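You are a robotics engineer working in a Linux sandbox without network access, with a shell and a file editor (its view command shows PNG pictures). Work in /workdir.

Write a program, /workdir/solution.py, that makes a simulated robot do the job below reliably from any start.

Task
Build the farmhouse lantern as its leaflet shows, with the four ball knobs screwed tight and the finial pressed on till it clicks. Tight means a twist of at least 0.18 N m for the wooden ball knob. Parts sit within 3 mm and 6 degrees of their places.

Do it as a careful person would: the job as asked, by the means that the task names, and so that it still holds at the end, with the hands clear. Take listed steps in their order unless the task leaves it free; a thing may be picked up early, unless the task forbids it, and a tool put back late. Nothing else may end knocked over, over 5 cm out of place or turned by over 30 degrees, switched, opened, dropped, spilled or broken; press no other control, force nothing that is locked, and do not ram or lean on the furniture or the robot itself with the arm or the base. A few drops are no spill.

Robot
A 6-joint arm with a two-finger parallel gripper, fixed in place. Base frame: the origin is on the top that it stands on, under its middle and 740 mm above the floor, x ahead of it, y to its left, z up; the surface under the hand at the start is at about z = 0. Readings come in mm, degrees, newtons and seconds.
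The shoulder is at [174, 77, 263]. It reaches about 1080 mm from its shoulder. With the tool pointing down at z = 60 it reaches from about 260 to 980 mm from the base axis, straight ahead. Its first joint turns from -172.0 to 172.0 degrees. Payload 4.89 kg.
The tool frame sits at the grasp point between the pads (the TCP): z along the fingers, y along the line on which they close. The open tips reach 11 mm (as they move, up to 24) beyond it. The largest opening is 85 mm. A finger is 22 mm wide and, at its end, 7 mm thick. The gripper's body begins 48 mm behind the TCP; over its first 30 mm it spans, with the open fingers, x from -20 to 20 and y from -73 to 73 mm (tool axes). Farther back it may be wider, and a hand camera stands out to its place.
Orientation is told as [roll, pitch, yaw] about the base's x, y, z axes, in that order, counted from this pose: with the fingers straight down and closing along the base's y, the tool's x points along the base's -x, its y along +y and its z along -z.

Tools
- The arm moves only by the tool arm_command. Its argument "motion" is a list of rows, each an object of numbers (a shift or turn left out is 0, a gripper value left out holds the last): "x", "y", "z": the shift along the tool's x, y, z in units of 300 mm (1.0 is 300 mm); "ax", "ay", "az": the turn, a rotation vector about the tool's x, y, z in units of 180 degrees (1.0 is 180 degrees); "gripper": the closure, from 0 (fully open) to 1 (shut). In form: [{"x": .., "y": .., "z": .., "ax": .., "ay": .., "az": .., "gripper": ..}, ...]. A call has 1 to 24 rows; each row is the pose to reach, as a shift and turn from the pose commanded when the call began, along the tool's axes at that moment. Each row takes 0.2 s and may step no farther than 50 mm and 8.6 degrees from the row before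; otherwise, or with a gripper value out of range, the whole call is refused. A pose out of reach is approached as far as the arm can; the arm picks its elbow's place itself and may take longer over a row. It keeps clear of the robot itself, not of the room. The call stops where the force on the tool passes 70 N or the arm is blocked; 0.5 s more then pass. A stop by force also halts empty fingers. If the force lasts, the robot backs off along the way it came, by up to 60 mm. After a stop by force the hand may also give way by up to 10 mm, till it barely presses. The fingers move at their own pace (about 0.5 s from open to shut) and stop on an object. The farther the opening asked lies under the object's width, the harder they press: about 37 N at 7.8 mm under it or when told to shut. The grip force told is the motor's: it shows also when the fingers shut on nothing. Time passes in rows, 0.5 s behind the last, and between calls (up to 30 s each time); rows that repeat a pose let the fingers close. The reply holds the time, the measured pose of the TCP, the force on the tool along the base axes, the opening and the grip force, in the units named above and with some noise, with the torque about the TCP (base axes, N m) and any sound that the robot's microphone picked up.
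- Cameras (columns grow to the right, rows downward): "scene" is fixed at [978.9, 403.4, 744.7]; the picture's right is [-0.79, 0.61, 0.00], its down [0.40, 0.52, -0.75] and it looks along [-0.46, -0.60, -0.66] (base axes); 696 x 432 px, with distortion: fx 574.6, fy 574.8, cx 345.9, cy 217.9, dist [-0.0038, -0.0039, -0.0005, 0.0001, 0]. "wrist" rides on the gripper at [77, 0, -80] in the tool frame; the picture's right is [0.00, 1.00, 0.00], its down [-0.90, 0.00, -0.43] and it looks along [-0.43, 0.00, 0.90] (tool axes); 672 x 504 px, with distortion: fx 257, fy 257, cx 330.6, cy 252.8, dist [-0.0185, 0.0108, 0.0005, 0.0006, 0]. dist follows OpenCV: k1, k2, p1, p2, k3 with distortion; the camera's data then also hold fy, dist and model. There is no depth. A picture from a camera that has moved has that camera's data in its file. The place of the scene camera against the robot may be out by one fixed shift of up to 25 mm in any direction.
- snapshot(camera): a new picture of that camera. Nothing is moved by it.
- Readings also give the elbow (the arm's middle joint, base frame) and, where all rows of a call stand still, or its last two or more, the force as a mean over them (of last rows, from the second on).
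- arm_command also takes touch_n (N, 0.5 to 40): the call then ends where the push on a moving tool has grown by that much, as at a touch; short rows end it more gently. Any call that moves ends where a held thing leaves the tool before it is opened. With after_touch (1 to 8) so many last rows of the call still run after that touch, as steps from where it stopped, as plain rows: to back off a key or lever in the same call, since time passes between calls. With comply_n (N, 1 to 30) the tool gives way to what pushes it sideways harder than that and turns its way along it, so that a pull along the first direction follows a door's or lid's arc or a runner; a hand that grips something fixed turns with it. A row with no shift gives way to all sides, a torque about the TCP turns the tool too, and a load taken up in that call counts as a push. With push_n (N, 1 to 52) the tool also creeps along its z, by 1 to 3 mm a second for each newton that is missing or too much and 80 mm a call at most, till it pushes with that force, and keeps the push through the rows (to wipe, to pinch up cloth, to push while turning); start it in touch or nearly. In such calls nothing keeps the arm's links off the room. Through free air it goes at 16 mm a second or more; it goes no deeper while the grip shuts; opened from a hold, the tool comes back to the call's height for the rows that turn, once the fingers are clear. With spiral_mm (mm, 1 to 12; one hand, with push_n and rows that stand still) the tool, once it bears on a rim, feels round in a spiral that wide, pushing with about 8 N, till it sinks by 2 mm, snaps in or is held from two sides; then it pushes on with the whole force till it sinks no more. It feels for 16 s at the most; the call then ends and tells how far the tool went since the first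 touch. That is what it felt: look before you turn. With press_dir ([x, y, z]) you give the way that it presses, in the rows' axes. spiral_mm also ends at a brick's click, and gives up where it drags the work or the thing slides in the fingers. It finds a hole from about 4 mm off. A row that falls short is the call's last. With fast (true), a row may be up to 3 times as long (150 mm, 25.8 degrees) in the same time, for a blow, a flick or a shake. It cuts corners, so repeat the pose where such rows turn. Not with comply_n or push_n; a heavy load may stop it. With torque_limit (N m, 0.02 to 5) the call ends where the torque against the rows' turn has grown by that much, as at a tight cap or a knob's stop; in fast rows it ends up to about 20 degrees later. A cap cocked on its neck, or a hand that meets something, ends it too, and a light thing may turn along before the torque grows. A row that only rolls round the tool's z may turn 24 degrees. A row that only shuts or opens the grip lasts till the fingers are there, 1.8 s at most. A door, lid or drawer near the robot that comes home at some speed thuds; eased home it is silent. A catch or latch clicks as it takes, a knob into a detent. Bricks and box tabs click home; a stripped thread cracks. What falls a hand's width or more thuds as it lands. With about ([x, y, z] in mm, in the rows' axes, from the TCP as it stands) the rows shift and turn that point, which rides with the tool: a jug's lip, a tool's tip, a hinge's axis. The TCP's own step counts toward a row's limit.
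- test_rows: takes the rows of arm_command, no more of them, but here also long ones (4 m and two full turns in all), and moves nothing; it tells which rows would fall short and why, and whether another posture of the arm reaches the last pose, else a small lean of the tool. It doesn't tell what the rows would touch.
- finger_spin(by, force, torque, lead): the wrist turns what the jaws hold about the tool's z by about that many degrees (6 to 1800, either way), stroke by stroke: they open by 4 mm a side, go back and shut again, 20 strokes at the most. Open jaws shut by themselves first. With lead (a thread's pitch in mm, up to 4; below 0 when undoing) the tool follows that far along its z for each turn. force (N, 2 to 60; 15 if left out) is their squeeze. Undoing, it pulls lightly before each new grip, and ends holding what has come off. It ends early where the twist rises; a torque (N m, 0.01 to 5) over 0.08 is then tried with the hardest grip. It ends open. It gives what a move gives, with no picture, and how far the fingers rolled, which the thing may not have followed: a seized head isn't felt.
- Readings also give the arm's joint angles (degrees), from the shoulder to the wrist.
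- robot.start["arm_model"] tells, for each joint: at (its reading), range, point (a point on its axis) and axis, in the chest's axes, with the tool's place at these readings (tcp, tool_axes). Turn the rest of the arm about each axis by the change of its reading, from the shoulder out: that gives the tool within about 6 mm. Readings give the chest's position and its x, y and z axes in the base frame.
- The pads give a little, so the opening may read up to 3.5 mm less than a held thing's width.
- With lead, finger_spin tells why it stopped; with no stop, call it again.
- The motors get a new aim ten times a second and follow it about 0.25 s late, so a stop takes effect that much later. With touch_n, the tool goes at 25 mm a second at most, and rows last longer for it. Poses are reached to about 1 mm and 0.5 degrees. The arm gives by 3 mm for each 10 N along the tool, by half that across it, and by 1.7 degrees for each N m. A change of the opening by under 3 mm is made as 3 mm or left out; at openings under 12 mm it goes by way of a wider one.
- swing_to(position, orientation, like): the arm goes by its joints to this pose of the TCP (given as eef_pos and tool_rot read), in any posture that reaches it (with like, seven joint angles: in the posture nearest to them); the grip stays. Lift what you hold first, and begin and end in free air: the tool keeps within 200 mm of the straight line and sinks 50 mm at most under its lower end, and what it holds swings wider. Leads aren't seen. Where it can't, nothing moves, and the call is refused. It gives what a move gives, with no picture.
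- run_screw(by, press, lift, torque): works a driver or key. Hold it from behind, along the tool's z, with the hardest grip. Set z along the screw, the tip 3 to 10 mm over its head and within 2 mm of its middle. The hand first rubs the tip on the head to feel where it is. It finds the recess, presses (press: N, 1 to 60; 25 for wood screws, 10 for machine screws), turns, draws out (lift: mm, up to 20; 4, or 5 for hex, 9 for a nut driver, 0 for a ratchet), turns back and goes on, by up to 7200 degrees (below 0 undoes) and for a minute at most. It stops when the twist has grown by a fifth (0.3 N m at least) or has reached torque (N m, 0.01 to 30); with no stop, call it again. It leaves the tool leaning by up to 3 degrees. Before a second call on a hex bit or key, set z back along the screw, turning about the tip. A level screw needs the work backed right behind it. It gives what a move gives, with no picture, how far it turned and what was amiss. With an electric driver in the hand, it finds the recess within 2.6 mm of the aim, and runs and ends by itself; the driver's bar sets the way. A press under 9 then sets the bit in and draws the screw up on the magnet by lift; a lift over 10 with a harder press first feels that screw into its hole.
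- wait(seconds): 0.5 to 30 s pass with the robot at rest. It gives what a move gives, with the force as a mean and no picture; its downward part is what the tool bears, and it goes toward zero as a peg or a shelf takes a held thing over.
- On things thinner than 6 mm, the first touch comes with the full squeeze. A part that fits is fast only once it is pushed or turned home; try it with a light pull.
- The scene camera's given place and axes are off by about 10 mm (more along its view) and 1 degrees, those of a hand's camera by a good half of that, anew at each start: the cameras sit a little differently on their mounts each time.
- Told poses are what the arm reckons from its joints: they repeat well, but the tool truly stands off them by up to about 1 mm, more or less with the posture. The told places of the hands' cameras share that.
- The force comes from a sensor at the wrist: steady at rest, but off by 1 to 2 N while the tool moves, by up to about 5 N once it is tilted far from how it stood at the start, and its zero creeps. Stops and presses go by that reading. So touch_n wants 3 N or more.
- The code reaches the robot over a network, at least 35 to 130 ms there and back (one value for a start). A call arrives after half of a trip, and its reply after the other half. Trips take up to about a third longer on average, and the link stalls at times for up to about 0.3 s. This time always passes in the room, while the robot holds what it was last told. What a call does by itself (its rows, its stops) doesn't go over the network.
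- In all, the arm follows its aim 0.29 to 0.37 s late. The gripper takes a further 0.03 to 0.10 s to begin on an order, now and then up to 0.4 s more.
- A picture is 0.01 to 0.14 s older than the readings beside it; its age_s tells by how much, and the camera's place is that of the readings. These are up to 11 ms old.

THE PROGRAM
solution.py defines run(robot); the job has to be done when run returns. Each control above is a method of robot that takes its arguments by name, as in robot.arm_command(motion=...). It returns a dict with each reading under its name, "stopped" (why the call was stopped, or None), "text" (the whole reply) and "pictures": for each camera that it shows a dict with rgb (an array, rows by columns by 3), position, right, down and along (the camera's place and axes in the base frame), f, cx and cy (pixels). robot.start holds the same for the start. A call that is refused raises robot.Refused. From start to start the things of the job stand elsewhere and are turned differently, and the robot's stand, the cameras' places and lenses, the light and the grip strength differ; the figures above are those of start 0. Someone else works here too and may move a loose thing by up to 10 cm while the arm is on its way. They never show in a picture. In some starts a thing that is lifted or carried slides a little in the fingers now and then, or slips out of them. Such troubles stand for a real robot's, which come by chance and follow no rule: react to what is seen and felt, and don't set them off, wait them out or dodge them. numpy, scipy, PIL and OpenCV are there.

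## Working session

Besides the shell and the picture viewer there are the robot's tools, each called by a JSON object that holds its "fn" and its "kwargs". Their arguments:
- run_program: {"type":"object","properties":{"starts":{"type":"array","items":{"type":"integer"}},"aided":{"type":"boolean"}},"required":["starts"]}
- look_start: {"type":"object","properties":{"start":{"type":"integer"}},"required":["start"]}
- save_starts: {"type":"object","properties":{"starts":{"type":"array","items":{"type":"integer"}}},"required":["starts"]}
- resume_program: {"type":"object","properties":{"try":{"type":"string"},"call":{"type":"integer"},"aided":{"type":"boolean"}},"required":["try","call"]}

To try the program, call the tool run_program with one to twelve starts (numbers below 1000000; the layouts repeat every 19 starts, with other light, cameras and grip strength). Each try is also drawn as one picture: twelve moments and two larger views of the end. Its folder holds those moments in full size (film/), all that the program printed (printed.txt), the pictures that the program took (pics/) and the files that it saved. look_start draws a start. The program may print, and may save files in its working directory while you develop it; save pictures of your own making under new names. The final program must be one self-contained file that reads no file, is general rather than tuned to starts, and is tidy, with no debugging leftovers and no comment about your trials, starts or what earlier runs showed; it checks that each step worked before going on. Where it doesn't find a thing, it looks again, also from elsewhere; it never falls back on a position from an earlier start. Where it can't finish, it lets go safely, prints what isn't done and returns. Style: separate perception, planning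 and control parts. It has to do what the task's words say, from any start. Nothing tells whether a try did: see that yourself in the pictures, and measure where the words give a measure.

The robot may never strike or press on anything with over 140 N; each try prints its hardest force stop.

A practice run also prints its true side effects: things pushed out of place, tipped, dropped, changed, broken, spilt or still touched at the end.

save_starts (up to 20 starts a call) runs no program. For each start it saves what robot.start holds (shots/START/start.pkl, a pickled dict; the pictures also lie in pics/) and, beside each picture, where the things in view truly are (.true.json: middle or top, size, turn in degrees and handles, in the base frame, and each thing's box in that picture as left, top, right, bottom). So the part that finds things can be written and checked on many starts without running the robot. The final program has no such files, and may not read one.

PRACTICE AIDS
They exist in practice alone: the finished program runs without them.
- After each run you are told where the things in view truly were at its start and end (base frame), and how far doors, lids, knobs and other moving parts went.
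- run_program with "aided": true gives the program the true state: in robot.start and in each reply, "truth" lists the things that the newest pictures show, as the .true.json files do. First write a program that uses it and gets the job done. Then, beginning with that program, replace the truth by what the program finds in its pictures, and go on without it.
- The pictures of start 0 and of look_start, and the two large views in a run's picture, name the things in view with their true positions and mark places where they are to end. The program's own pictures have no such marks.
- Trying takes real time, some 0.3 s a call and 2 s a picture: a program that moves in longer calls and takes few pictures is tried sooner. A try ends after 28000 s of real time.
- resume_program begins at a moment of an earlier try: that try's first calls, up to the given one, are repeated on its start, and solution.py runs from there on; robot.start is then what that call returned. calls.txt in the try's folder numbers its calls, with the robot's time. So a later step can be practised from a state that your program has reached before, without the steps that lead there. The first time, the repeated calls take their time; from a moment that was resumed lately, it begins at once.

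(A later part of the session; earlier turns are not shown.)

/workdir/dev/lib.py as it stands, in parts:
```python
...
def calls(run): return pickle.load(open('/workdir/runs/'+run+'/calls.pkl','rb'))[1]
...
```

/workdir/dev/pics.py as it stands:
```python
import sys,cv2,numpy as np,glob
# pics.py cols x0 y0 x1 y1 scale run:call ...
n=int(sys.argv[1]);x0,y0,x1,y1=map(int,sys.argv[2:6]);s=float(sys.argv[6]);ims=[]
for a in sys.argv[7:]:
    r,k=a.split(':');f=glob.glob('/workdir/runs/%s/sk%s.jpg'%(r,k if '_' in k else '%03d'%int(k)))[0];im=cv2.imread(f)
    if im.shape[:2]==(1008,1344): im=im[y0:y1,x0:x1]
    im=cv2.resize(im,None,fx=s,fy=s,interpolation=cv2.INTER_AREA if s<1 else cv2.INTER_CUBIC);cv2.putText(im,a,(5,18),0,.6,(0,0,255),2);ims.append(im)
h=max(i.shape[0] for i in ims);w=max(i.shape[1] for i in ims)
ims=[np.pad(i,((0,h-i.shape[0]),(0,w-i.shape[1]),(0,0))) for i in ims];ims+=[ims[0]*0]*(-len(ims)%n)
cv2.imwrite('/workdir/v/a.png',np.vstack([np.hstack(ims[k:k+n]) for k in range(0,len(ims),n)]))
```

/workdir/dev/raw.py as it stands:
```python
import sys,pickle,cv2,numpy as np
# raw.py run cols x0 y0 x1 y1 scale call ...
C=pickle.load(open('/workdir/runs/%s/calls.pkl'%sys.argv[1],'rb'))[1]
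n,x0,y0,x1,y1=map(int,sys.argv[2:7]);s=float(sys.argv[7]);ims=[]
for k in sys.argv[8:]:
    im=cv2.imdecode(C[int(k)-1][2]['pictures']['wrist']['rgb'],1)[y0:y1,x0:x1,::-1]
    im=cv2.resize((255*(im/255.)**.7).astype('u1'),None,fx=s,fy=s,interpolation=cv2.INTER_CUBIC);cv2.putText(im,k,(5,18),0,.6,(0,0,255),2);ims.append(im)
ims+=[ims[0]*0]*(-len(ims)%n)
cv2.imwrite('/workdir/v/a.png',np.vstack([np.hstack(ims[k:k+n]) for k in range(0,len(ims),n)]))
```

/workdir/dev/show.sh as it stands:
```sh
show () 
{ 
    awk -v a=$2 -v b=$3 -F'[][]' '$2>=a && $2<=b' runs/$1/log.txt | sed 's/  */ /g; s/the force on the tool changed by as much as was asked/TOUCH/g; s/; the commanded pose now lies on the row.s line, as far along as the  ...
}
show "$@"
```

```bash
cd /workdir && bash dev/show.sh 021_start35 128 157 210 ; ls runs/021_start35/sk1[4-7]*
```

```text
[130] rows 8 85.3 {} [ 613.8 -426.5 134.9] err [-0.15 0.19 0.19 0.1 0.08 0.16] F [-0.2, 0.1, -0.9] op 85.0 None 
[131] examine rail [ 614. -340.3 15.8] tilt 1.0 hd 175.1 sc 0.86 -> rail [ 614. -340.1 16.3] tilt 0.1 hd 175.0 sc 0.82 2
[131] plan rail [ 614. -340.1 16.3] tilt 0.1 hd 175.0 sc 0.82 merit 14 lean 0 None
[133] rows 10 42 {} [ 614.4 -340.3 107.1] err [ 0.4 -0.01 0.31 -0.23 -0.12 -0.12] F [-0.6, 0.4, -0.2] op 42.0 None 
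[134] pregrasp rail [ 614. -340.1 16.3] tilt 0.1 hd 175.0 sc 0.82 -> rail [ 613.9 -340. 16.3] tilt 0.1 hd 174.9 sc 0.83
[135] rows 3 None {} [ 614.2 -339.7 72.2] err [ 0.27 0.45 0.41 -0.23 -0.1 -0.04] F [-0.4, 0.7, -0.1] op 42.0 None 
[136] rows 5 None {'touch_n': 5} [ 614.3 -339.8 37.1] err [ 0.38 0.27 0.31 0.2 0.16 -0.04] F [-0.3, 0.7, 0.2] op 42.0 None 
[137] rows 2 0 {} [ 614.3 -339.8 37.3] err [ 0.29 0.21 0.43 0.1 0.08 -0.02] F [-0.8, 0.7, 0.4] op 24.1 None 
[138] gripped 0.86 24.1 [-0.05 0.3 -0.36]
[140] rows 4 None {} [ 614.1 -339.5 61.9] err [ 0.09 0.51 0.03 0.1 0.08 -0.02] F [-0.6, 0.6, -0.9] op 24.1 None 
[142] rows 17 None {} [ 406.4 -254.5 236. ] err [-0.61 -0.42 -0.59 0.08 -0.23 0.01] F [0.3, 0.4, -0.6] op 24.1 None 
[143] rows 3 None {} [ 406.4 -254.5 236. ] err [-0.61 -0.42 -0.59 0.08 -0.23 0.01] F [-0.2, 0.2, -0.5] op 24.1 None 
[144] sight held 0.87 [ 0.29 0.31 27.68] [ 0.02 0.31 -0.34] [ 0.04 -0.15 -0.03] base 0.74 [ 0.02 -0.57 -0.13] [0.29 0.23 0.07]
[145] rows 4 None {} [ 378.5 -255.4 219.3] err [-0.36 -0.47 0.01 0.04 -0.12 -0.02] F [-0.8, 0.3, -0.1] op 24.1 None 
[146] rows 17 None {'touch_n': 5} [ 378.1 -254.7 139.3] err [-0.54 -0.05 0.01 0.04 -0.22 -0.03] F [0.4, 0.1, -0.7] op 24.1 None 
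[146] left 67.01 rise 142.0 short 69.0 [-0.03 0.44 67.01]
[147] rows 2 34.1 {} [ 378.1 -254.7 139.2] err [-0.41 -0.04 -0.09 0.02 -0.11 -0.01] F [0.0, 0.2, 0.2] op 34.6 None 
[148] rows 5 None {} [ 378.7 -255.4 209.5] err [ 0.18 -0.28 0.21 0.02 -0.01 -0.01] F [-0.4, 0.3, -0.6] op 34.6 None 
[149] placed 0.85 [-0.35 -0.21 7.22] 2.64
[151] rows 6 85.3 {} [ 429.3 -254.3 367. ] err [ 0.45 -0.12 -0.48 -0.2 0.2 -0. ] F [-0.2, 0.4, -0.7] op 85.0 None 
[154] rows 7 85.3 {} [ 429.3 -412.6 315.3] err [ 0.45 0.28 -0.62 0.2 0.02 0.24] F [-0.1, 0.6, -1.3] op 85.0 None 
[157] rows 7 85.3 {} [ 541.9 -366.4 316.2] err [ 0.83 0. 0.28 -0.12 -0.02 -0.19] F [-0.8, 1.1, 0.0] op 85.0 None 
runs/021_start35/sk144.jpg
runs/021_start35/sk149.jpg
runs/021_start35/sk170.jpg
runs/021_start35/sk170_1.jpg
```

```bash
cd /workdir && python dev/raw.py 021_start35 2 136 60 536 400 2 149 166 168 170 2>&1 | tail -1; bash dev/show.sh 021_start35 157 171 150
```

```text
KeyError: 'wrist'
[157] rows 7 85.3 {} [ 541.9 -366.4 316.2] err [ 0.83 0. 0.28 -0.12 -0.02 -0.19] F [-0.8, 1.1, 0.0] op 85.0 None 
[160] rows 7 85.3 {} [ 587. -254.1 315.8] err [-0.56 0.08 -0.12 -0.04 -0.2 0.08] F [-1.1, 1.8, 1.1] op 85.0 None 
[161] lantern base [ 428.9 -254.2 97.5] tilt 0.3 hd -0.0 sc 0.73 -> base [ 428.6 -254.3 97.5] tilt 0.1 hd 0.0 sc 0.72 4
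[163] rows 10 85.3 {} [ 379. -318.5 230.5] err [ 0.37 0.69 0.48 -0.2 0.07 0.1 ] F [-0.4, 0.2, -0.9] op 85.0 None 
[166] rows 9 85.3 {} [ 424.2 -208.4 230.7] err [-0.38 -0.15 0.68 0.21 0.09 -0.03] F [-1.0, 1.3, 0.9] op 85.0 None 
[169] rows 9 85.3 {} [ 333. -208.9 230.1] err [ 0.32 -0.65 0.08 -0.12 0.05 -0.16] F [-0.5, 0.0, -0.2] op 85.0 None 
[170] placed 0.72 [-0.69 -0.29 5.7 ] 4.55
[170] placed 0.29 [1.19 0.16 0.82] 0.24
[170] TROUBLE the rail is not on its seat
[171] rows 2 85.3 {} [ 333. -208.9 230.1] err [ 0.24 -0.49 0.06 -0.06 0.03 -0.08] F [-0.7, 0.1, -0.3] op 85.0 None 
```

```bash
cd /workdir && python dev/raw.py 021_start35 2 136 100 536 440 2 149 155 164 170 2>&1 | tail -1
```

```text
(no output)
```

View /workdir/v/a.png

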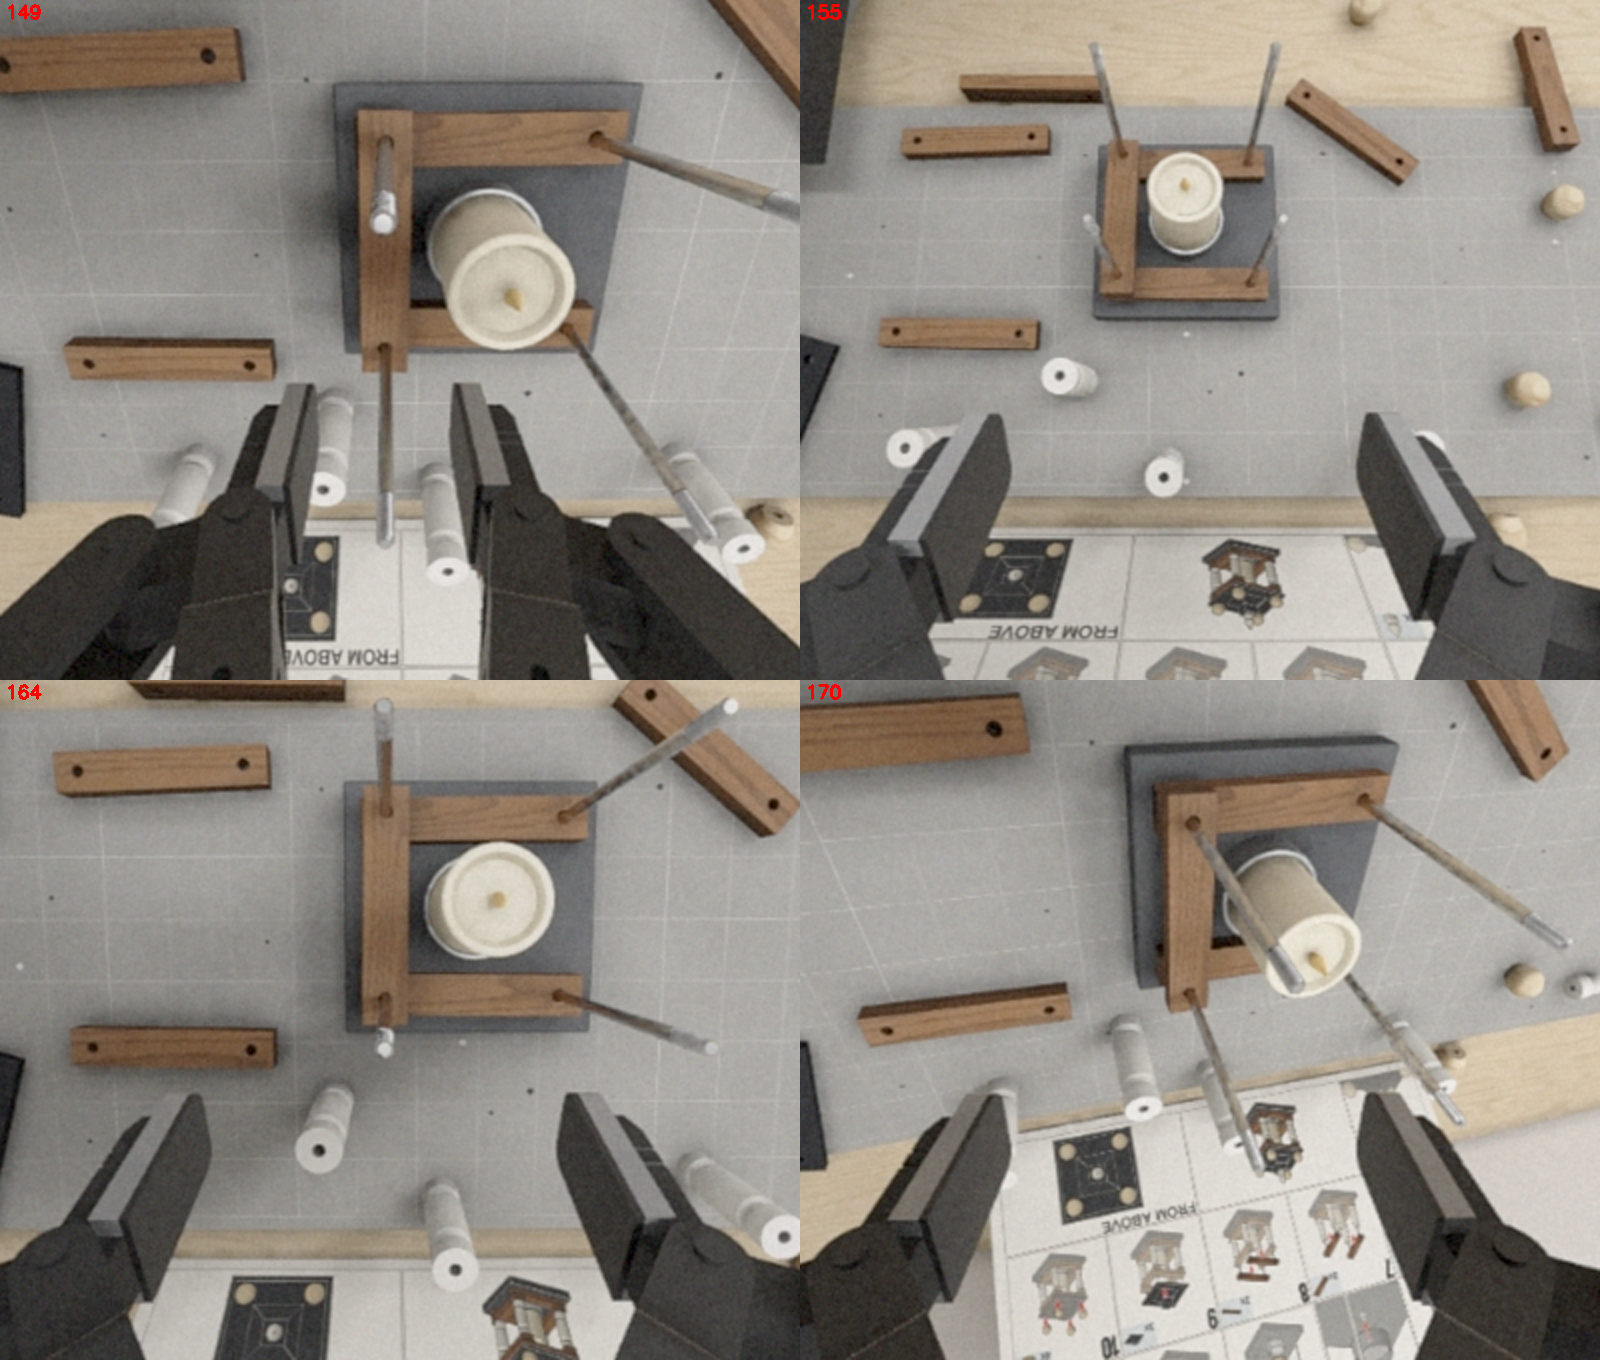

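```bash
cd /workdir && grep -n "=====" runs/021_start19/log.txt | tail -4; bash dev/show.sh 021_start19 545 600 250 | grep -v "rows.*None *$" | cut -c1-260
```

```text
310:[326] ===== 12 rail [  0.  50. 144.] clock 503.1
331:[350] ===== 13 rail [  0. -50. 144.] clock 532.9
446:[516] ===== 14 roof [  0.   0. 158.] clock 752.3
468:[540] ===== 15 knob [ 50.  50. 166.] clock 783.7
[549] examine knob [ 745.2 -214. 22.6] tilt 0.0 hd 0.0 sc 0.65 -> knob [ 745. -213.6 23.2] tilt 0.0 hd 0.0 sc 0.57 3
[549] plan knob [ 745. -213.6 23.2] tilt 0.0 hd 0.0 sc 0.57 merit 14 lean 0 None
[552] pregrasp knob [ 745. -213.6 23.2] tilt 0.0 hd 0.0 sc 0.57 -> knob [ 745.3 -213.1 23.1] tilt 0.0 hd -0.0 sc 0.64
[556] gripped 0.62 27.6 [-0.11 -0.03 -1.68]
[561] pin 0.86 [ 0.73 -0.72 -0. ]
[561] sight held 0.61 [-3.74 0.03 31.87] [-3.4 0.03 -2.53] [ -0.01 -17. -0. ] base 0.68 [0.19 0.12 0.21] [ 0.1 0.03 -0.06]
[563] rows 5 None {'touch_n': 5} [462.4 6.1 210.8] err [ 0.14 0.66 14.81 -0.19 -0.25 0.15] F [0.1, 0.2, 1.2] op 27.6 stopped in row 3: TOUCH 
[563] left 12.82 rise 12.0 short 0 [-0.08 -0.4 12.84]
[565] rows 4 None {'touch_n': 5} [462.4 5.7 210.6] err [ 0.14 0.26 14.61 -0.18 -0.16 0.11] F [0.5, 0.5, 1.3] op 27.6 stopped in row 2: TOUCH 
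[565] left 12.6 rise 12.0 short 0 [-0.44 -0.56 12.62]
[568] pin 0.70 [ 0.69 -0.83 -0. ]
[568] sight held 0.69 [-3.38 0.05 31.23] [ 0.36 0.02 -0.64] [0.01 0.32 0. ] base 0.69 [-0.01 -0.23 -0.07] [ 0.26 -0.02 -0.05]
[570] rows 5 None {'touch_n': 5} [463. 5.6 210.6] err [ 0.67 0.48 15.02 -0.07 -0.16 0.16] F [-0.5, 0.3, 1.2] op 27.6 stopped in row 3: TOUCH 
[570] left 13.02 rise 12.0 short 0 [ 0.13 -0.84 13.03]
[572] rows 4 None {'touch_n': 5} [462.5 5.5 210.1] err [ 0.17 0.38 14.52 -0.06 -0.06 0.12] F [0.1, 0.0, 1.0] op 27.6 stopped in row 2: TOUCH 
[572] left 12.52 rise 12.0 short 0 [-0.22 -0.4 12.53]
[575] pin 0.71 [ 0.7 -0.82 -0. ]
[575] sight held 0.69 [-3.53 0.04 31.05] [-0.15 -0.01 -0.18] [0.01 0.08 0. ] base 0.71 [-0.03 -0.34 -0. ] [ 0.2 -0.06 0.01]
[577] rows 5 None {'touch_n': 5} [463. 3. 210.8] err [ 0.78 0.22 14.48 0.14 -0.22 0.08] F [-0.1, 0.0, 1.3] op 27.6 stopped in row 3: TOUCH 
[577] left 12.48 rise 12.0 short 0 [-1.34 -1.86 12.98]
[579] rows 4 None {'touch_n': 5} [462.8 2.5 210.3] err [ 0.58 -0.28 13.98 0.14 -0.13 0.15] F [-0.2, 0.5, 0.6] op 27.6 stopped in row 2: TOUCH 
[579] left 11.95 rise 12.0 short 0 [-1.88 -1.91 12.45]
[582] pin 0.71 [ 0.77 -1.02 -0. ]
[582] sight held 0.71 [-3.61 0.07 30.99] [-0.08 0.03 -0.06] [0.01 0.04 0. ] base 0.71 [-0.17 -0.03 -0.03] [ 0.08 -0.04 -0.03]
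[584] rows 5 None {'touch_n': 5} [462.3 5.5 203.6] err [ 0.08 -0.51 8.43 -0.18 0.01 -0.45] F [-0.9, -2.0, -1.0] op 27.6 stopped in row 4: TOUCH 
[584] left 6.4 rise 12.0 short 0 [0.66 0.3 5.9 ]
[585] spin 1440 0.26 [462.4 10.7 223.1] -40.95 F [-0.3, -0.6, 0.4] M [0.1, -0.04, 0.0] op 0.0 the grip shut on nothing ['fingers rolled: 1072.0', 'strokes: 7']
[587] spin 1440 0.26 [461.9 7.6 224.5] -39.36 F [-0.9, 0.5, 1.0] M [-0.09, -0.11, -0.01] op 0.0 the jaws are shut, and hold nothing ['fingers rolled: 0.0', 'strokes: 0']
[589] spin 1440 0.26 [461.9 7.6 224.5] -39.36 F [-0.6, 0.7, 0.7] M [-0.11, -0.09, 0.0] op 0.0 the jaws are shut, and hold nothing ['fingers rolled: 0.0', 'strokes: 0']
[591] spin 1440 0.26 [462.6 6.8 224.4] -39.36 F [-1.3, 0.1, 0.9] M [-0.02, -0.18, 0.0] op 0.0 the jaws are shut, and hold nothing ['fingers rolled: 0.0', 'strokes: 0']
[593] spin 1440 0.26 [461.9 7.6 224.6] -39.36 F [-0.5, 0.3, 0.4] M [-0.06, -0.06, -0.01] op 0.0 the jaws are shut, and hold nothing ['fingers rolled: 0.0', 'strokes: 0']
[594] TROUBLE the knob does not get tight
```

```bash
cd /workdir && cat dev/knobs.py; python dev/knobs.py runs/021_* runs/018_* 2>&1 | cut -c1-200
```

```text
import sys,re,glob
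for d in sys.argv[1:]:
    L=open(d+'/log.txt').read().split('\n'); cur=None; out=[]
    for l in L:
        if '=====' in l or 'END' in l:
            if cur and cur[0] in('knob','finial'): out.append(' '.join(map(str,cur[1:])))
            cur=[l.split()[3] if '=====' in l else '']
        elif cur:
            if '] left' in l: cur.append('L%.1f'%float(l.split()[2]))
            m=re.search(r'fingers rolled: ([\d.-]+)',l)
            if m: cur.append('%d%s'%(float(m[1]),'T' if 'torque asked' in l else '' if ' None [' in l else '?'))
            if '] pressed' in l: cur.append('P'+l.split()[2]+':'+l.split()[3])
            m=re.search(r'placed ([\d.]+) \[(.*)\]',l)
            if m: cur.append('sc%s z%.1f'%(m[1],float(m[2].split()[2])))
    print(d[5:],' | '.join(out))
021_start19 L12.8 L12.6 L13.0 L12.5 L12.5 L11.9 L6.4 1072? 0? 0? 0? 0? L17.6 L17.4 L18.4 L18.6 L18.3 L18.4 L19.0 L19.0 L19.1 L19.1 L19.0 L18.9 L17.0 L16.4 L18.7 L18.6 L17.8 L18.0 L17.1 L17.1 L17.0 L17
021_start21 L6.5 1140 900 145T sc0.88 z0.1 | L6.0 910 900 390T sc0.87 z-0.6 | L6.2 1010 900 281T sc0.78 z-0.3 | L6.5 1060 900 234T sc0.76 z-0.1 | L2.0 P15:[-0.33
021_start22 L6.2 1060 900 232T sc0.87 z-0.9 | L5.8 980 900 308T sc0.74 z0.0 | L5.8 1030 900 298T sc0.77 z-0.2 | L6.5 980 900 308T sc0.88 z-0.5 | L7.0 L1.6 P15:[0.76 L1.4 P15:[0.64
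021_start30 L6.0 1130 900 127T sc0.88 z-0.1 | L5.5 900 900 380T sc0.87 z-0.9 | L11.4 L10.8 L11.7 L11.4 L6.1 1020 900 370T sc0.73 z-0.9 | L6.5 1050 900 225T sc0.77 z-0.1 | L1.6 P15:[-0.51
021_start34 L7.1 1210 900 79T sc0.88 z-1.4 | L6.9 970 900 303T sc0.78 z-1.0 | L6.2 1020 900 256T sc0.76 z-0.4 | L11.9 L11.7 L11.4 L11.3 L11.5 L11.1 L11.1 L6.8 950 900 380T sc0.64 z-0.7 | L5.7 L0.7 P15
021_start35 
021_start36 L7.1 1130 900 127T sc0.76 z-1.0 | L6.9 1050 900 226T sc0.84 z0.4 | L7.3 1140 900 127T sc0.73 z-0.4 | L6.6 1070 900 200T sc0.69 z0.5 | L2.2 P15:[0.47
021_start37 
018_start1 L6.3 1120 900 181T sc0.78 z0.1 | L6.8 1060 900 284T sc0.81 z0.1 | L6.7 960 900 406T sc0.86 z0.6 | L7.0 1210 900 181T sc0.74 z-0.1 | L6.9 L1.8 P12:1.64 P18:-1.26 P25:-2.96 sc0.77 z0.7
018_start12 L6.2 970 900 342T sc0.88 z-1.7 | L6.4 910 900 429T sc0.79 z-1.9 | L6.0 1000 900 359? 382T sc0.78 z-1.1 | L6.0 1050 900 256T sc0.73 z-0.2 | L6.5 L1.8 P12:0.47 sc0.74 z0.1
018_start5 L6.5 1120 900 233T sc0.82 z-0.1 | L10.0 L7.2 1040 900 308T sc0.83 z-0.3 | L6.2 990 900 277T sc0.78 z0.4 | L6.2 1040 900 257T sc0.73 z-0.3 | L7.4 L2.2 P12:2.08 P18:-0.12 sc0.71 z0.7
018_start6 L6.2 1010 900 464T sc0.12 z-3.0 sc0.22 z6.8
```

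```bash
cd /workdir && python dev/pics.py 3 472 300 872 760 1.2 021_start19:552 021_start19:561 021_start19:568 021_start19:582 021_start19:549; ls runs/021_start19/sk59* runs/021_start19/sk6[0-4]*; python - <<'E'
import pickle
C=pickle.load(open('/workdir/runs/021_start19/calls.pkl','rb'))[1]
print(C[584][2]['text'])
E
```

```text
runs/021_start19/sk617.jpg
runs/021_start19/sk620.jpg
runs/021_start19/sk629.jpg
runs/021_start19/sk636.jpg
runs/021_start19/sk643.jpg
clock: 925.6
eef_pos: [462.4, 10.7, 223.1]
tool_rot: [-15.3, -11.6, -37.8]
force: [-0.3, -0.6, 0.4]
mean force: [-0.25, -0.24, 1.17]
moment: [0.1, -0.04, 0.0]
opening: 0.0
finger_force: 23.5
joint angles: [-6.3, -2.5, 0.0, 130.0, 129.1, 109.1, 32.8]
elbow: [42.0, 8.9, 687.9]
chest position: [0.1, 0.0, 263.1]
chest axes: [[1.0, 0.0, 0.0], [0.0, 1.0, 0.0], [0.0, 0.0, 1.0]]
fingers rolled: 1072.0
strokes: 7
stopped: the grip shut on nothingls: cannot access 'runs/021_start19/sk59*': No such file or directory
```

View /workdir/v/a.png

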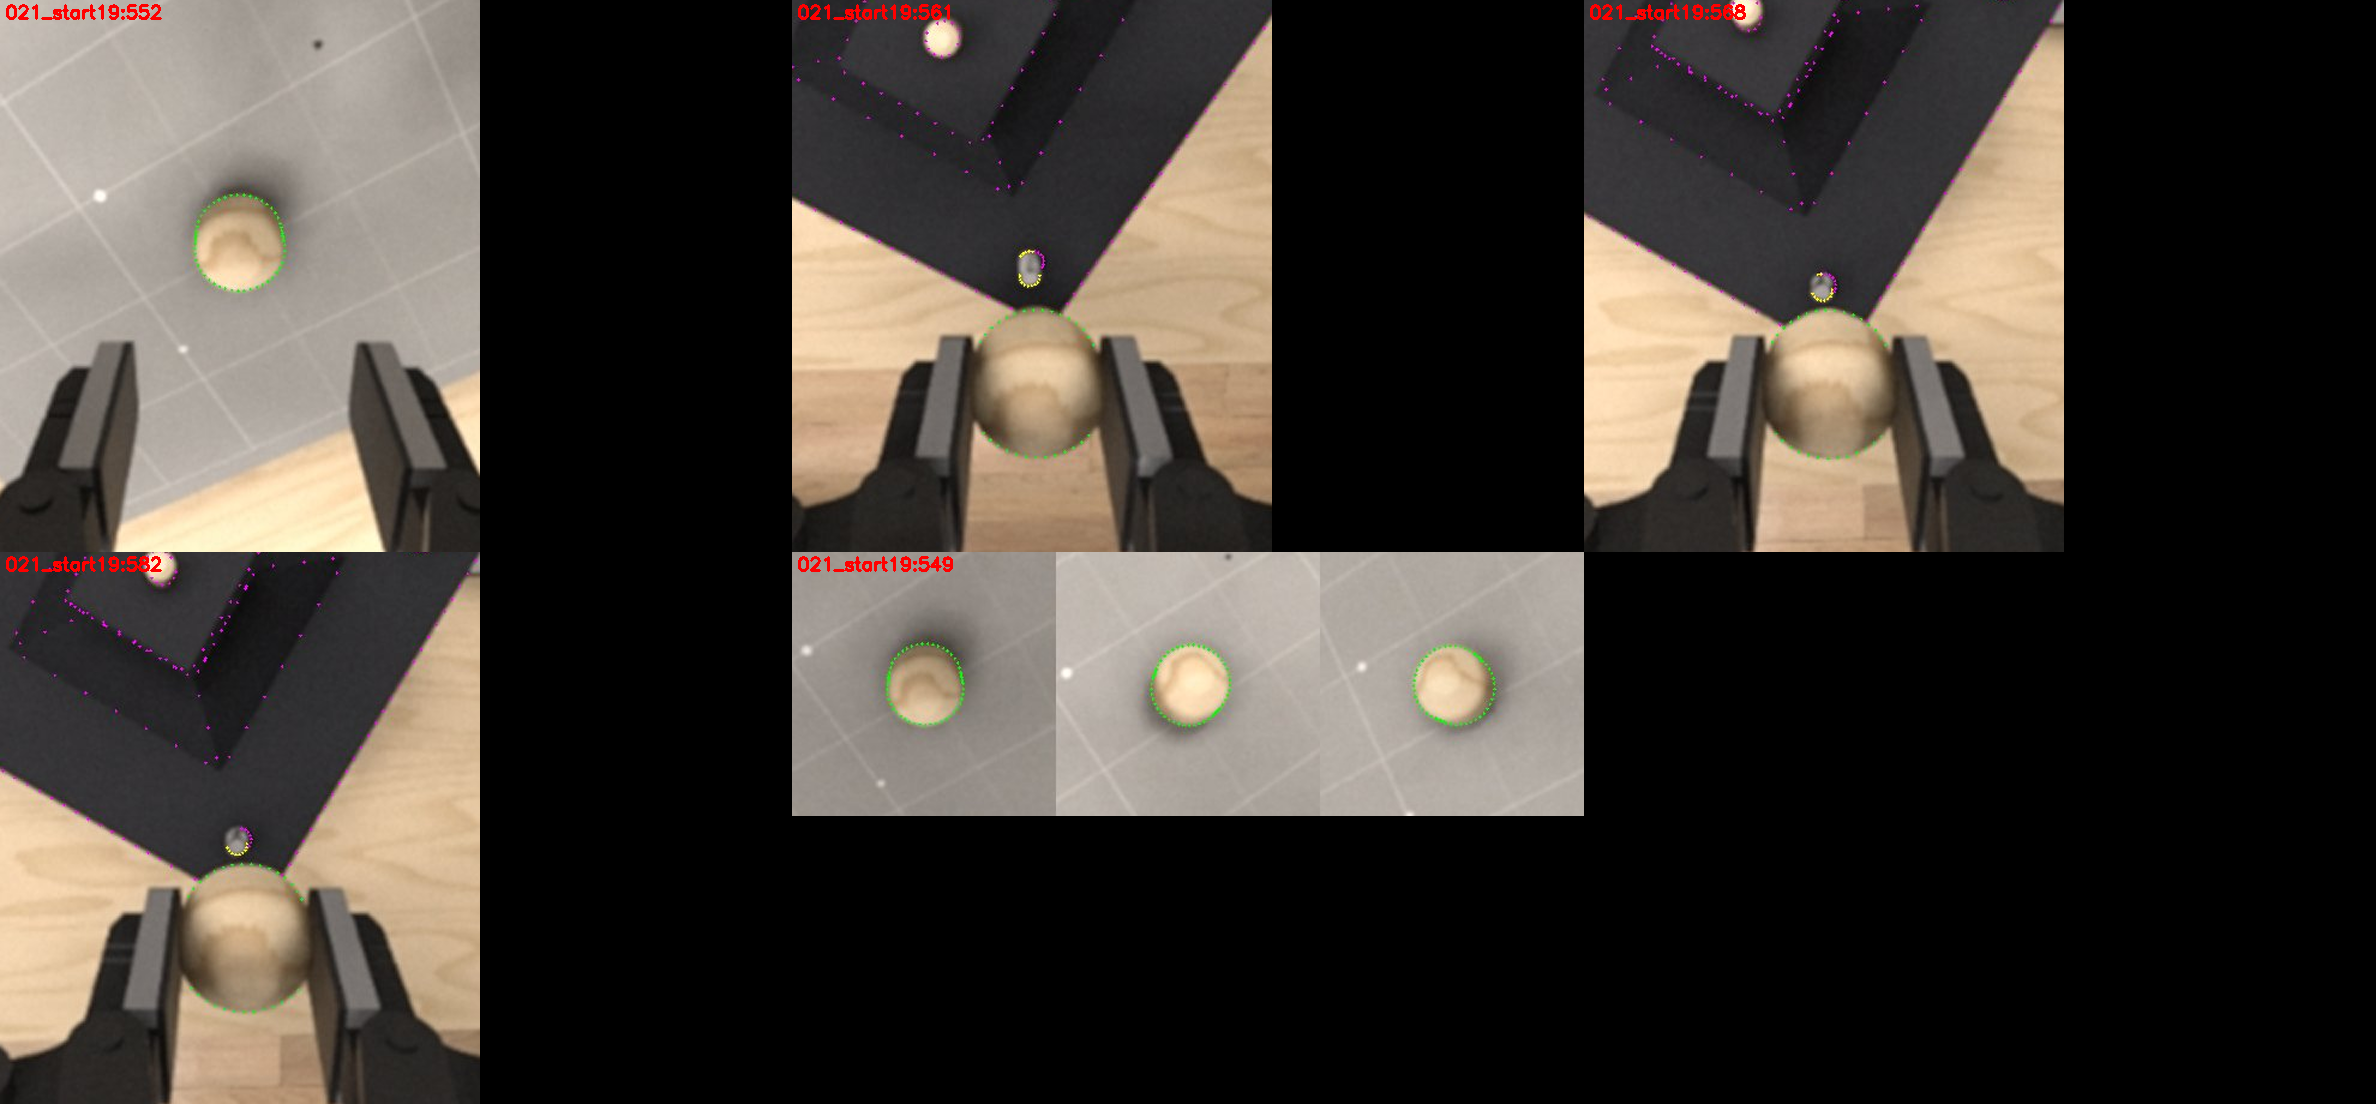

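```bash
cd /workdir && cat > dev/held.py <<'E'
import sys,re,numpy as np
for d in sys.argv[1:]:
    cur=None;first=True
    for l in open(d+'/log.txt'):
        if '=====' in l: cur=l.split()[3]
        if '] gripped' in l: first=True; g=[float(x) for x in re.findall(r'\[([^\]]*)\]',l)[1].split()]
        if 'sight held' in l:
            b=[np.array(x.split(),float) for x in re.findall(r'\[([^\]]*)\]',l)]
            if abs(b[2]).max()>2.2 or abs(b[3]).max()>2.5: print(d[5:],int(b[0][0]),cur,l.split()[3],'first' if first else 'later','grip',g,'d',b[2],'turn',b[3])
            first=False
E
python dev/held.py runs/016_* runs/018_* runs/021_* | cut -c1-170 | head -70
```

```text
Traceback (most recent call last):
  File "/workdir/dev/held.py", line 9, in <module>
    if abs(b[2]).max()>2.2 or abs(b[3]).max()>2.5: print(d[5:],int(b[0][0]),cur,l.split()[3],'first' if first else 'later','grip',g,'d',b[2],'turn',b[3])
                                                                                                                                  ^
NameError: name 'g' is not defined
```

```bash
cd /workdir && for r in 021_start30 021_start34; do echo $r; awk '/===== 1[5-8]/{p=1} /===== 19/{p=0} p' runs/$r/log.txt | grep -E "=====|gripped|pregrasp|sight|pin |\] left" | sed 's/  */ /g' | cut -c1-170; done
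```

```text
021_start30
[938] ===== 15 knob [ 50. 50. 166.] clock 1190.4
[950] pregrasp knob [ 794.4 -188.2 23.9] tilt 0.0 hd 0.0 sc 0.61 -> knob [ 794.4 -188. 23.7] tilt 0.1 hd 0.0 sc 0.59
[954] gripped 0.65 27.9 [-0.33 0.32 -0.64]
[959] pin 0.81 [ 0.4 -0.24 0. ]
[959] sight held 0.66 [ 0.23 0.39 33.84] [-0.1 0.39 -0.5 ] [ 0.05 0.42 -0. ] base 0.67 [ 0.41 -0.78 -0.19] [0.27 0.18 0.25]
[961] left 6.03 rise 12.0 short 0 [0.06 0.3 6.03]
[962] spin 1440 0.26 [ 430.2 -199.9 210.4] -198.4 F [-0.4, -0.2, 1.0] M [0.04, -0.05, 0.01] op 41.6 None ['fingers rolled: 1130.0', 'strokes: 7']
[964] spin 1440 0.26 [ 430.5 -199.5 207.3] -198.0 F [0.0, -0.3, 0.5] M [0.06, 0.0, 0.0] op 41.6 None ['fingers rolled: 900.0', 'strokes: 6']
[966] spin 1440 0.26 [ 430. -200. 207.7] -136.1 F [0.0, -0.3, 0.6] M [0.06, -0.01, 0.0] op 41.6 the twist at the wrist rose to the torque asked for ['fingers rolled: 127.
[969] ===== 16 knob [-50. 50. 166.] clock 1380.6
[981] pregrasp knob [ 807.9 -389.8 22.9] tilt 0.0 hd 0.0 sc 0.48 -> knob [ 807.6 -389.9 22.7] tilt 0.0 hd -0.0 sc 0.55
[985] gripped 0.53 27.9 [-0.18 0.29 -0.97]
[990] pin 0.76 [ 0.28 -0.21 0. ]
[990] sight held 0.57 [ 0.35 0.44 32.93] [ 0.11 0.44 -1.43] [ 0.04 1.16 -0. ] base 0.67 [-0.37 0.16 0.35] [ 0.15 -0.32 -0.11]
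[992] left 5.53 rise 12.0 short 0 [-0.42 0.26 5.53]
[993] spin 1440 0.26 [ 330.7 -201.4 210.5] -208.1 F [0.5, -0.5, 1.0] M [0.09, 0.09, 0.01] op 41.6 None ['fingers rolled: 900.0', 'strokes: 6']
[995] spin 1440 0.26 [ 329.7 -200.9 207.3] -208.2 F [0.5, -0.5, 0.9] M [0.1, 0.07, 0.0] op 41.6 None ['fingers rolled: 900.0', 'strokes: 6']
[997] spin 1440 0.26 [ 329.7 -200.5 206.2] -63.0 F [0.3, -0.6, 0.8] M [0.07, 0.05, 0.0] op 41.6 the twist at the wrist rose to the torque asked for ['fingers rolled: 380.
[1000] ===== 17 knob [-50. -50. 166.] clock 1588.8
[1012] pregrasp knob [ 581.1 -106.4 16.8] tilt 0.0 hd 0.0 sc 0.44 -> knob [ 581.4 -106.7 17. ] tilt 0.1 hd 0.0 sc 0.44
[1016] gripped 0.58 28.4 [-1.87 0.39 -1.3 ]
[1021] pin 0.76 [-0.71 0.07 0. ]
[1021] sight held 0.62 [-1.5 0.24 33.43] [-1.88 0.24 -0.98] [ 0.01 -1.8 0. ] base 0.64 [-0.74 0.95 0.21] [0.01 0.32 0.04]
[1023] left 11.38 rise 12.0 short 0 [ 0.42 -0.63 11.38]
[1025] left 10.78 rise 12.0 short 0 [ 0.34 0.37 10.78]
[1028] pin 0.69 [-0.57 0.1 0. ]
[1028] sight held 0.63 [-1.44 0.33 32.74] [ 0.06 0.09 -0.7 ] [ 0.01 -0.46 0. ] base 0.68 [ 0.14 0.14 -0.22] [-0.03 0.06 0.03]
[1030] left 11.72 rise 12.0 short 0 [ 0.18 -0.54 11.72]
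[1032] left 11.41 rise 12.0 short 0 [ 0.43 0.02 11.41]
[1035] pin 0.70 [-0.55 0.14 0. ]
[1035] sight held 0.63 [-1.12 0.35 32.42] [ 0.33 0.02 -0.32] [-0.01 0.14 -0. ] base 0.68 [0.22 0.15 0.06] [-0.07 0.02 0.01]
[1037] left 6.13 rise 12.0 short 0 [0.44 1.11 6.2 ]
[1038] spin 1440 0.26 [ 330.9 -301. 210.5] -223.3 F [-0.2, 0.0, 0.9] M [0.0, -0.03, 0.01] op 41.6 None ['fingers rolled: 1020.0', 'strokes: 7']
[1040] spin 1440 0.26 [ 331.1 -301. 209. ] -223.2 F [0.0, 0.2, 1.6] M [-0.02, -0.01, 0.0] op 41.6 None ['fingers rolled: 900.0', 'strokes: 6']
[1042] spin 1440 0.26 [ 331.2 -301.4 208.4] -74.99 F [0.1, 0.6, 1.6] M [-0.09, 0.01, 0.0] op 41.6 the twist at the wrist rose to the torque asked for ['fingers rolled: 37
[1045] ===== 18 knob [ 50. -50. 166.] clock 1818.5
[1057] pregrasp knob [ 761.8 -488.8 14.3] tilt 90.2 hd -83.9 sc 0.53 -> knob [ 761.9 -489. 14.1] tilt 90.4 hd -83.0 sc 0.66
[1061] gripped 0.66 27.5 [ 0.1 0.27 -0.61]
[1079] pregrasp knob [ 704.2 -286.5 23.1] tilt 90.6 hd -89.0 sc 0.74 -> knob [ 704. -286.4 22.9] tilt 90.7 hd -89.2 sc 0.70
[1083] gripped 0.56 27.5 [-0.52 0.28 0.4 ]
[1101] pregrasp knob [ 704.7 -285.9 23.6] tilt 0.0 hd 0.0 sc 0.68 -> knob [ 704.6 -285.9 23.4] tilt 0.0 hd -0.0 sc 0.72
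[1105] gripped 0.66 27.5 [-0.58 0.49 -0.26]
[1110] pin 0.72 [-0.34 -0.54 0. ]
[1110] sight held 0.68 [-0.25 0.42 33.56] [-0.16 0.42 -0.53] [-0.01 0.32 0. ] base 0.64 [-0.43 -0.95 -0.33] [-0.06 -0.22 -0.09]
[1112] left 6.53 rise 12.0 short 0 [-0.14 -0.12 6.53]
[1113] spin 1440 0.26 [ 431.5 -299.8 211.3] -208.3 F [0.0, 0.6, 1.3] M [-0.08, -0.02, 0.0] op 41.6 None ['fingers rolled: 1050.0', 'strokes: 7']
[1115] spin 1440 0.26 [ 431.3 -299.6 209.1] -207.9 F [0.1, 0.3, 1.4] M [-0.03, 0.02, 0.0] op 41.6 None ['fingers rolled: 900.0', 'strokes: 6']
[1117] spin 1440 0.26 [ 431.7 -300.2 208.5] -36.5 F [0.3, 0.1, 1.1] M [-0.01, 0.03, -0.01] op 41.6 the twist at the wrist rose to the torque asked for ['fingers rolled: 2
021_start34
[539] ===== 15 knob [ 50. 50. 166.] clock 781.7
[551] pregrasp knob [ 732. -212.3 23.7] tilt 0.0 hd -0.0 sc 0.62 -> knob [ 731.5 -212.2 23.5] tilt 0.1 hd -0.0 sc 0.65
[555] gripped 0.62 27.5 [-0.57 0.31 0.12]
[562] pin 0.69 [-0.72 0.22 0. ]
[562] sight held 0.66 [-0.15 0.26 33.33] [ 0.1 0.26 -0.39] [0.01 0.41 0. ] base 0.71 [ 0.14 0.02 -0.17] [0.07 0.08 0.03]
[564] left 7.06 rise 12.0 short 0 [0.02 0.24 7.06]
[565] spin 1440 0.26 [383.7 -28.4 202.7] -176.67 F [0.2, -1.0, 0.1] M [0.14, 0.04, 0.02] op 41.7 None ['fingers rolled: 1210.0', 'strokes: 7']
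[567] spin 1440 0.26 [382.9 -28. 200.2] -176.34 F [0.0, -0.8, -0.6] M [0.1, 0.0, 0.02] op 41.7 None ['fingers rolled: 900.0', 'strokes: 6']
[569] spin 1440 0.26 [382.3 -28.1 199.4] -94.56 F [0.5, -1.3, -0.2] M [0.18, 0.09, 0.01] op 41.7 the twist at the wrist rose to the torque asked for ['fingers rolled: 79.
[572] ===== 16 knob [-50. 50. 166.] clock 978.7
[584] pregrasp knob [ 733.3 -352.4 24.1] tilt 0.0 hd 0.0 sc 0.62 -> knob [ 733.4 -352.3 23.9] tilt 0.1 hd 0.0 sc 0.70
[588] gripped 0.68 27.5 [0.13 0.2 0.01]
[593] pin 0.76 [-0.45 -0.46 0. ]
[593] sight held 0.68 [ 0.36 0.22 35.12] [0.69 0.22 0.89] [ 0.01 0.09 -0. ] base 0.71 [-0.52 1.73 0.33] [0.09 0.17 0.19]
[595] left 6.86 rise 12.0 short 0 [0.24 0.42 6.86]
[596] spin 1440 0.26 [ 378.7 -126.8 212.3] -191.55 F [-0.1, -1.1, -0.1] M [0.15, 0.0, 0.02] op 41.7 None ['fingers rolled: 970.0', 'strokes: 6']
[598] spin 1440 0.26 [ 378.5 -127.1 209.1] -191.04 F [0.2, -1.1, -0.1] M [0.13, 0.03, 0.01] op 41.7 None ['fingers rolled: 900.0', 'strokes: 6']
[600] spin 1440 0.26 [ 378.2 -127.4 208.3] -98.36 F [0.3, -1.3, -0.2] M [0.17, 0.06, 0.01] op 41.7 the twist at the wrist rose to the torque asked for ['fingers rolled: 3
[603] ===== 17 knob [-50. -50. 166.] clock 1175.6
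[615] pregrasp knob [ 833.8 -202.8 24.3] tilt 0.0 hd -0.0 sc 0.64 -> knob [ 833.8 -202.5 24. ] tilt 0.1 hd 0.0 sc 0.69
[619] gripped 0.70 28.1 [-0.59 0.28 0.17]
[624] pin 0.74 [-0.75 -0.69 0. ]
[624] sight held 0.72 [-0.05 0.31 34.2 ] [-0.1 0.31 -0.06] [ 0.03 0.87 -0. ] base 0.67 [-1.04 0.12 -0.3 ] [-0.14 -0.23 0.17]
[626] left 6.25 rise 12.0 short 0 [-0.46 -0.52 6.25]
[627] spin 1440 0.26 [ 478. -130.8 210.7] -181.52 F [0.1, -1.5, -0.4] M [0.21, 0.03, 0.01] op 41.7 None ['fingers rolled: 1020.0', 'strokes: 7']
[629] spin 1440 0.26 [ 478.7 -131.4 208.3] -180.88 F [-0.4, -1.8, -0.1] M [0.24, -0.06, 0.01] op 41.7 None ['fingers rolled: 900.0', 'strokes: 6']
[631] spin 1440 0.26 [ 477.9 -131. 208.2] -39.57 F [0.6, -1.6, 0.2] M [0.22, 0.08, 0.0] op 41.7 the twist at the wrist rose to the torque asked for ['fingers rolled: 256.
[634] ===== 18 knob [ 50. -50. 166.] clock 1372.3
[646] pregrasp knob [ 780.8 -499.6 14.1] tilt 89.7 hd -95.8 sc 0.51 -> knob [ 780.5 -499.3 13.9] tilt 89.8 hd -95.3 sc 0.66
[650] gripped 0.68 27.5 [ 0.45 0.22 -0.04]
[669] pregrasp knob [ 652.6 -379.2 22.7] tilt 89.3 hd -88.9 sc 0.73 -> knob [ 652.7 -378.6 22.4] tilt 89.4 hd -90.1 sc 0.70
[673] gripped 0.66 27.5 [0.01 0.25 0.4 ]
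[691] pregrasp knob [ 656.8 -376.6 23.5] tilt 0.0 hd 0.0 sc 0.65 -> knob [ 657.1 -376.7 23.3] tilt 0.1 hd 0.0 sc 0.75
[695] gripped 0.73 27.2 [-0.53 0.34 -0.57]
[700] pin 0.55 [-0.31 0.56 -0. ]
[700] sight held 0.74 [ 0.38 0.25 33.44] [ 0.15 0.25 -1.14] [0.03 0.01 0. ] base 0.62 [1.51 3.38 0.81] [-0.43 0.06 -0.26]
[702] left 11.89 rise 12.0 short 0 [-0.39 -0.08 11.89]
[704] left 11.7 rise 12.0 short 0 [-0.11 -0.3 11.71]
[707] pin 0.47 [-0.31 0.41 -0. ]
[707] sight held 0.76 [ 0.32 0.27 33.25] [-0.06 0.02 -0.19] [-0.01 -0.42 -0. ] base 0.60 [0.08 0.3 0.51] [-0.16 0.06 0.09]
[709] left 11.45 rise 12.0 short 0 [-0.04 -0.37 11.45]
[711] left 11.28 rise 12.0 short 0 [ 0.21 -0.58 11.28]
[714] pin 0.45 [-0.2 0.05 -0. ]
[714] sight held 0.76 [ 0.16 0.28 33.13] [-0.15 0.01 -0.13] [-0.01 -0.31 -0. ] base 0.61 [ 0.3 -0.21 0.11] [-0.03 -0. -0.01]
[716] left 11.54 rise 12.0 short 0 [ 1.74 -0.37 11.56]
[718] left 11.13 rise 12.0 short 0 [ 1.65 -1.01 11.15]
[721] pin 0.49 [-0.29 0.41 -0. ]
[721] sight held 0.76 [-0.12 0.32 32.98] [-0.28 0.04 -0.14] [-0.02 -0.47 -0. ] base 0.61 [-0.29 0.45 0.02] [-0.02 0. -0.1 ]
[723] left 11.07 rise 12.0 short 0 [-1.45 0.96 11.03]
[725] left 6.81 rise 12.0 short 0 [-3.27 0.27 6.77]
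[726] spin 1440 0.26 [482.1 -30.6 204.5] -171.52 F [0.1, -1.8, -0.4] M [0.24, 0.03, 0.0] op 41.7 None ['fingers rolled: 950.0', 'strokes: 6']
[728] spin 1440 0.26 [482.5 -28.9 202.4] -171.54 F [0.1, -1.6, -0.1] M [0.22, 0.03, 0.02] op 41.7 None ['fingers rolled: 900.0', 'strokes: 6']
[730] spin 1440 0.26 [482.6 -28.6 200.7] -30.18 F [-0.3, -1.8, 0.2] M [0.27, -0.04, 0.02] op 41.7 the twist at the wrist rose to the torque asked for ['fingers rolled: 38
```

```bash
cd /workdir && sed -i 's/cur=None;first=True/cur=None;first=True;g=None/' dev/held.py && python dev/held.py runs/016_* runs/018_* runs/021_* | sed 's/  */ /g' | cut -c1-170 | head -60; python dev/pics.py 3 522 380 822 720 2 021_start34:700 021_start34:721 021_start30:1021 021_start30:1035 021_start34:562 021_start30:959
```

```text
016_start12 334 rail 0.49 later grip None d [ 1.47 -0.87 -5.62] turn [0.01 4.17 0.76]
016_start5 70 candle 0.43 later grip None d [ 0.25 0.04 -2.43] turn [ 0.52 -1.14 0.01]
016_start5 259 spindle 0.56 later grip None d [-18.04 -1.82 -1.46] turn [ 1.59 -14.58 0.28]
016_start5 264 spindle 0.70 later grip None d [-18.71 0.19 -7.15] turn [ -0.16 -16.12 -0.09]
016_start5 340 spindle 0.64 later grip None d [-21.27 -0.51 -3.04] turn [ 0.41 -17.65 0.09]
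016_start5 345 spindle 0.64 later grip None d [-14.01 -0.06 -6.8 ] turn [ 4.000e-02 -1.387e+01 1.000e-02]
018_start1 393 roof 0.69 first grip [-0.05, 0.52, -0.0] d [-0.67 0.48 3. ] turn [ 0.03 0.08 -0.05]
018_start12 70 candle 0.53 first grip [-0.16, 0.16, -2.02] d [-0.09 0.12 -2.44] turn [ 0. -0.69 -0. ]
018_start12 336 rail 0.80 first grip [-0.24, 0.04, -0.02] d [-2.89 0.17 10.07] turn [ -0.03 -11.86 0.11]
021_start19 71 candle 0.50 first grip [0.2, 0.34, -1.98] d [ 0.54 0.59 -2.23] turn [-0.45 -0.55 -0. ]
021_start19 561 knob 0.61 first grip [-0.11, -0.03, -1.68] d [-3.4 0.03 -2.53] turn [-1.0e-02 -1.7e+01 -0.0e+00]
021_start19 636 knob 0.48 later grip [-0.76, 0.21, -0.44] d [-9.87 0.28 -1.7 ] turn [ 0.03 -6.75 0. ]
021_start19 715 knob 0.47 later grip [-0.08, 0.13, -0.67] d [-9.13 0.26 -0.94] turn [ 0.07 -0.13 -0. ]
021_start19 722 knob 0.50 later grip [-0.08, 0.13, -0.67] d [-1.39 0.2 0.67] turn [ 0.05 -2.69 0. ]
021_start19 743 knob 0.52 later grip [-0.08, 0.13, -0.67] d [-5.18 0.19 1.25] turn [ 4.000e-02 -1.742e+01 1.000e-02]
021_start19 794 knob 0.39 later grip [-0.5, 0.22, -0.61] d [-9.26 0.43 -1.55] turn [ 0.02 -6.91 0. ]
021_start19 801 knob 0.43 later grip [-0.5, 0.22, -0.61] d [-3.59 -0.03 5.66] turn [-0.03 1.15 -0. ]
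021_start19 873 knob 0.45 later grip [0.29, 0.14, -1.13] d [-11.37 0.59 -1.15] turn [ 0.04 -6.47 0. ]
021_start19 880 knob 0.51 later grip [0.29, 0.14, -1.13] d [-3.81 0.34 4.87] turn [ 0.07 -0.02 0.01]
021_start19 952 knob 0.40 later grip [-0.23, 0.27, -0.78] d [-9.27 0.53 -1.17] turn [ 0.11 0.8 -0. ]
021_start19 959 knob 0.48 later grip [-0.23, 0.27, -0.78] d [-1.61 0.01 0.56] turn [ 0.03 -3.45 -0. ]
021_start19 1031 knob 0.37 later grip [0.41, 0.2, -1.02] d [-6.36 0.58 0.16] turn [ 0.06 -1.23 0. ]
021_start19 1110 knob 0.43 later grip [0.49, 0.07, -0.63] d [-6.83 0.61 -0.35] turn [ 0.04 -1.03 -0. ]
021_start34 509 rail 0.83 first grip [0.25, 0.16, -2.26] d [ 0.18 0.22 -2.21] turn [-0.09 1.59 -0.01]
021_start35 732 spindle 0.66 later grip [-0.26, 0.66, 0.34] d [-3.43 -0.2 -0.28] turn [ 0.14 -2.87 0.01]
021_start35 930 spindle 0.66 later grip [0.41, -0.22, -0.2] d [-2.87 0.18 -0.14] turn [-0.16 -2.28 -0.01]
021_start35 1041 spindle 0.62 later grip [-0.52, 0.16, 0.44] d [-3.04 -0.07 -0.81] turn [ 0.01 -2.17 0. ]
021_start36 72 candle 0.47 first grip [0.09, 0.21, -1.89] d [ 0.08 0.12 -2.3 ] turn [ 0.16 -1.45 0. ]
```

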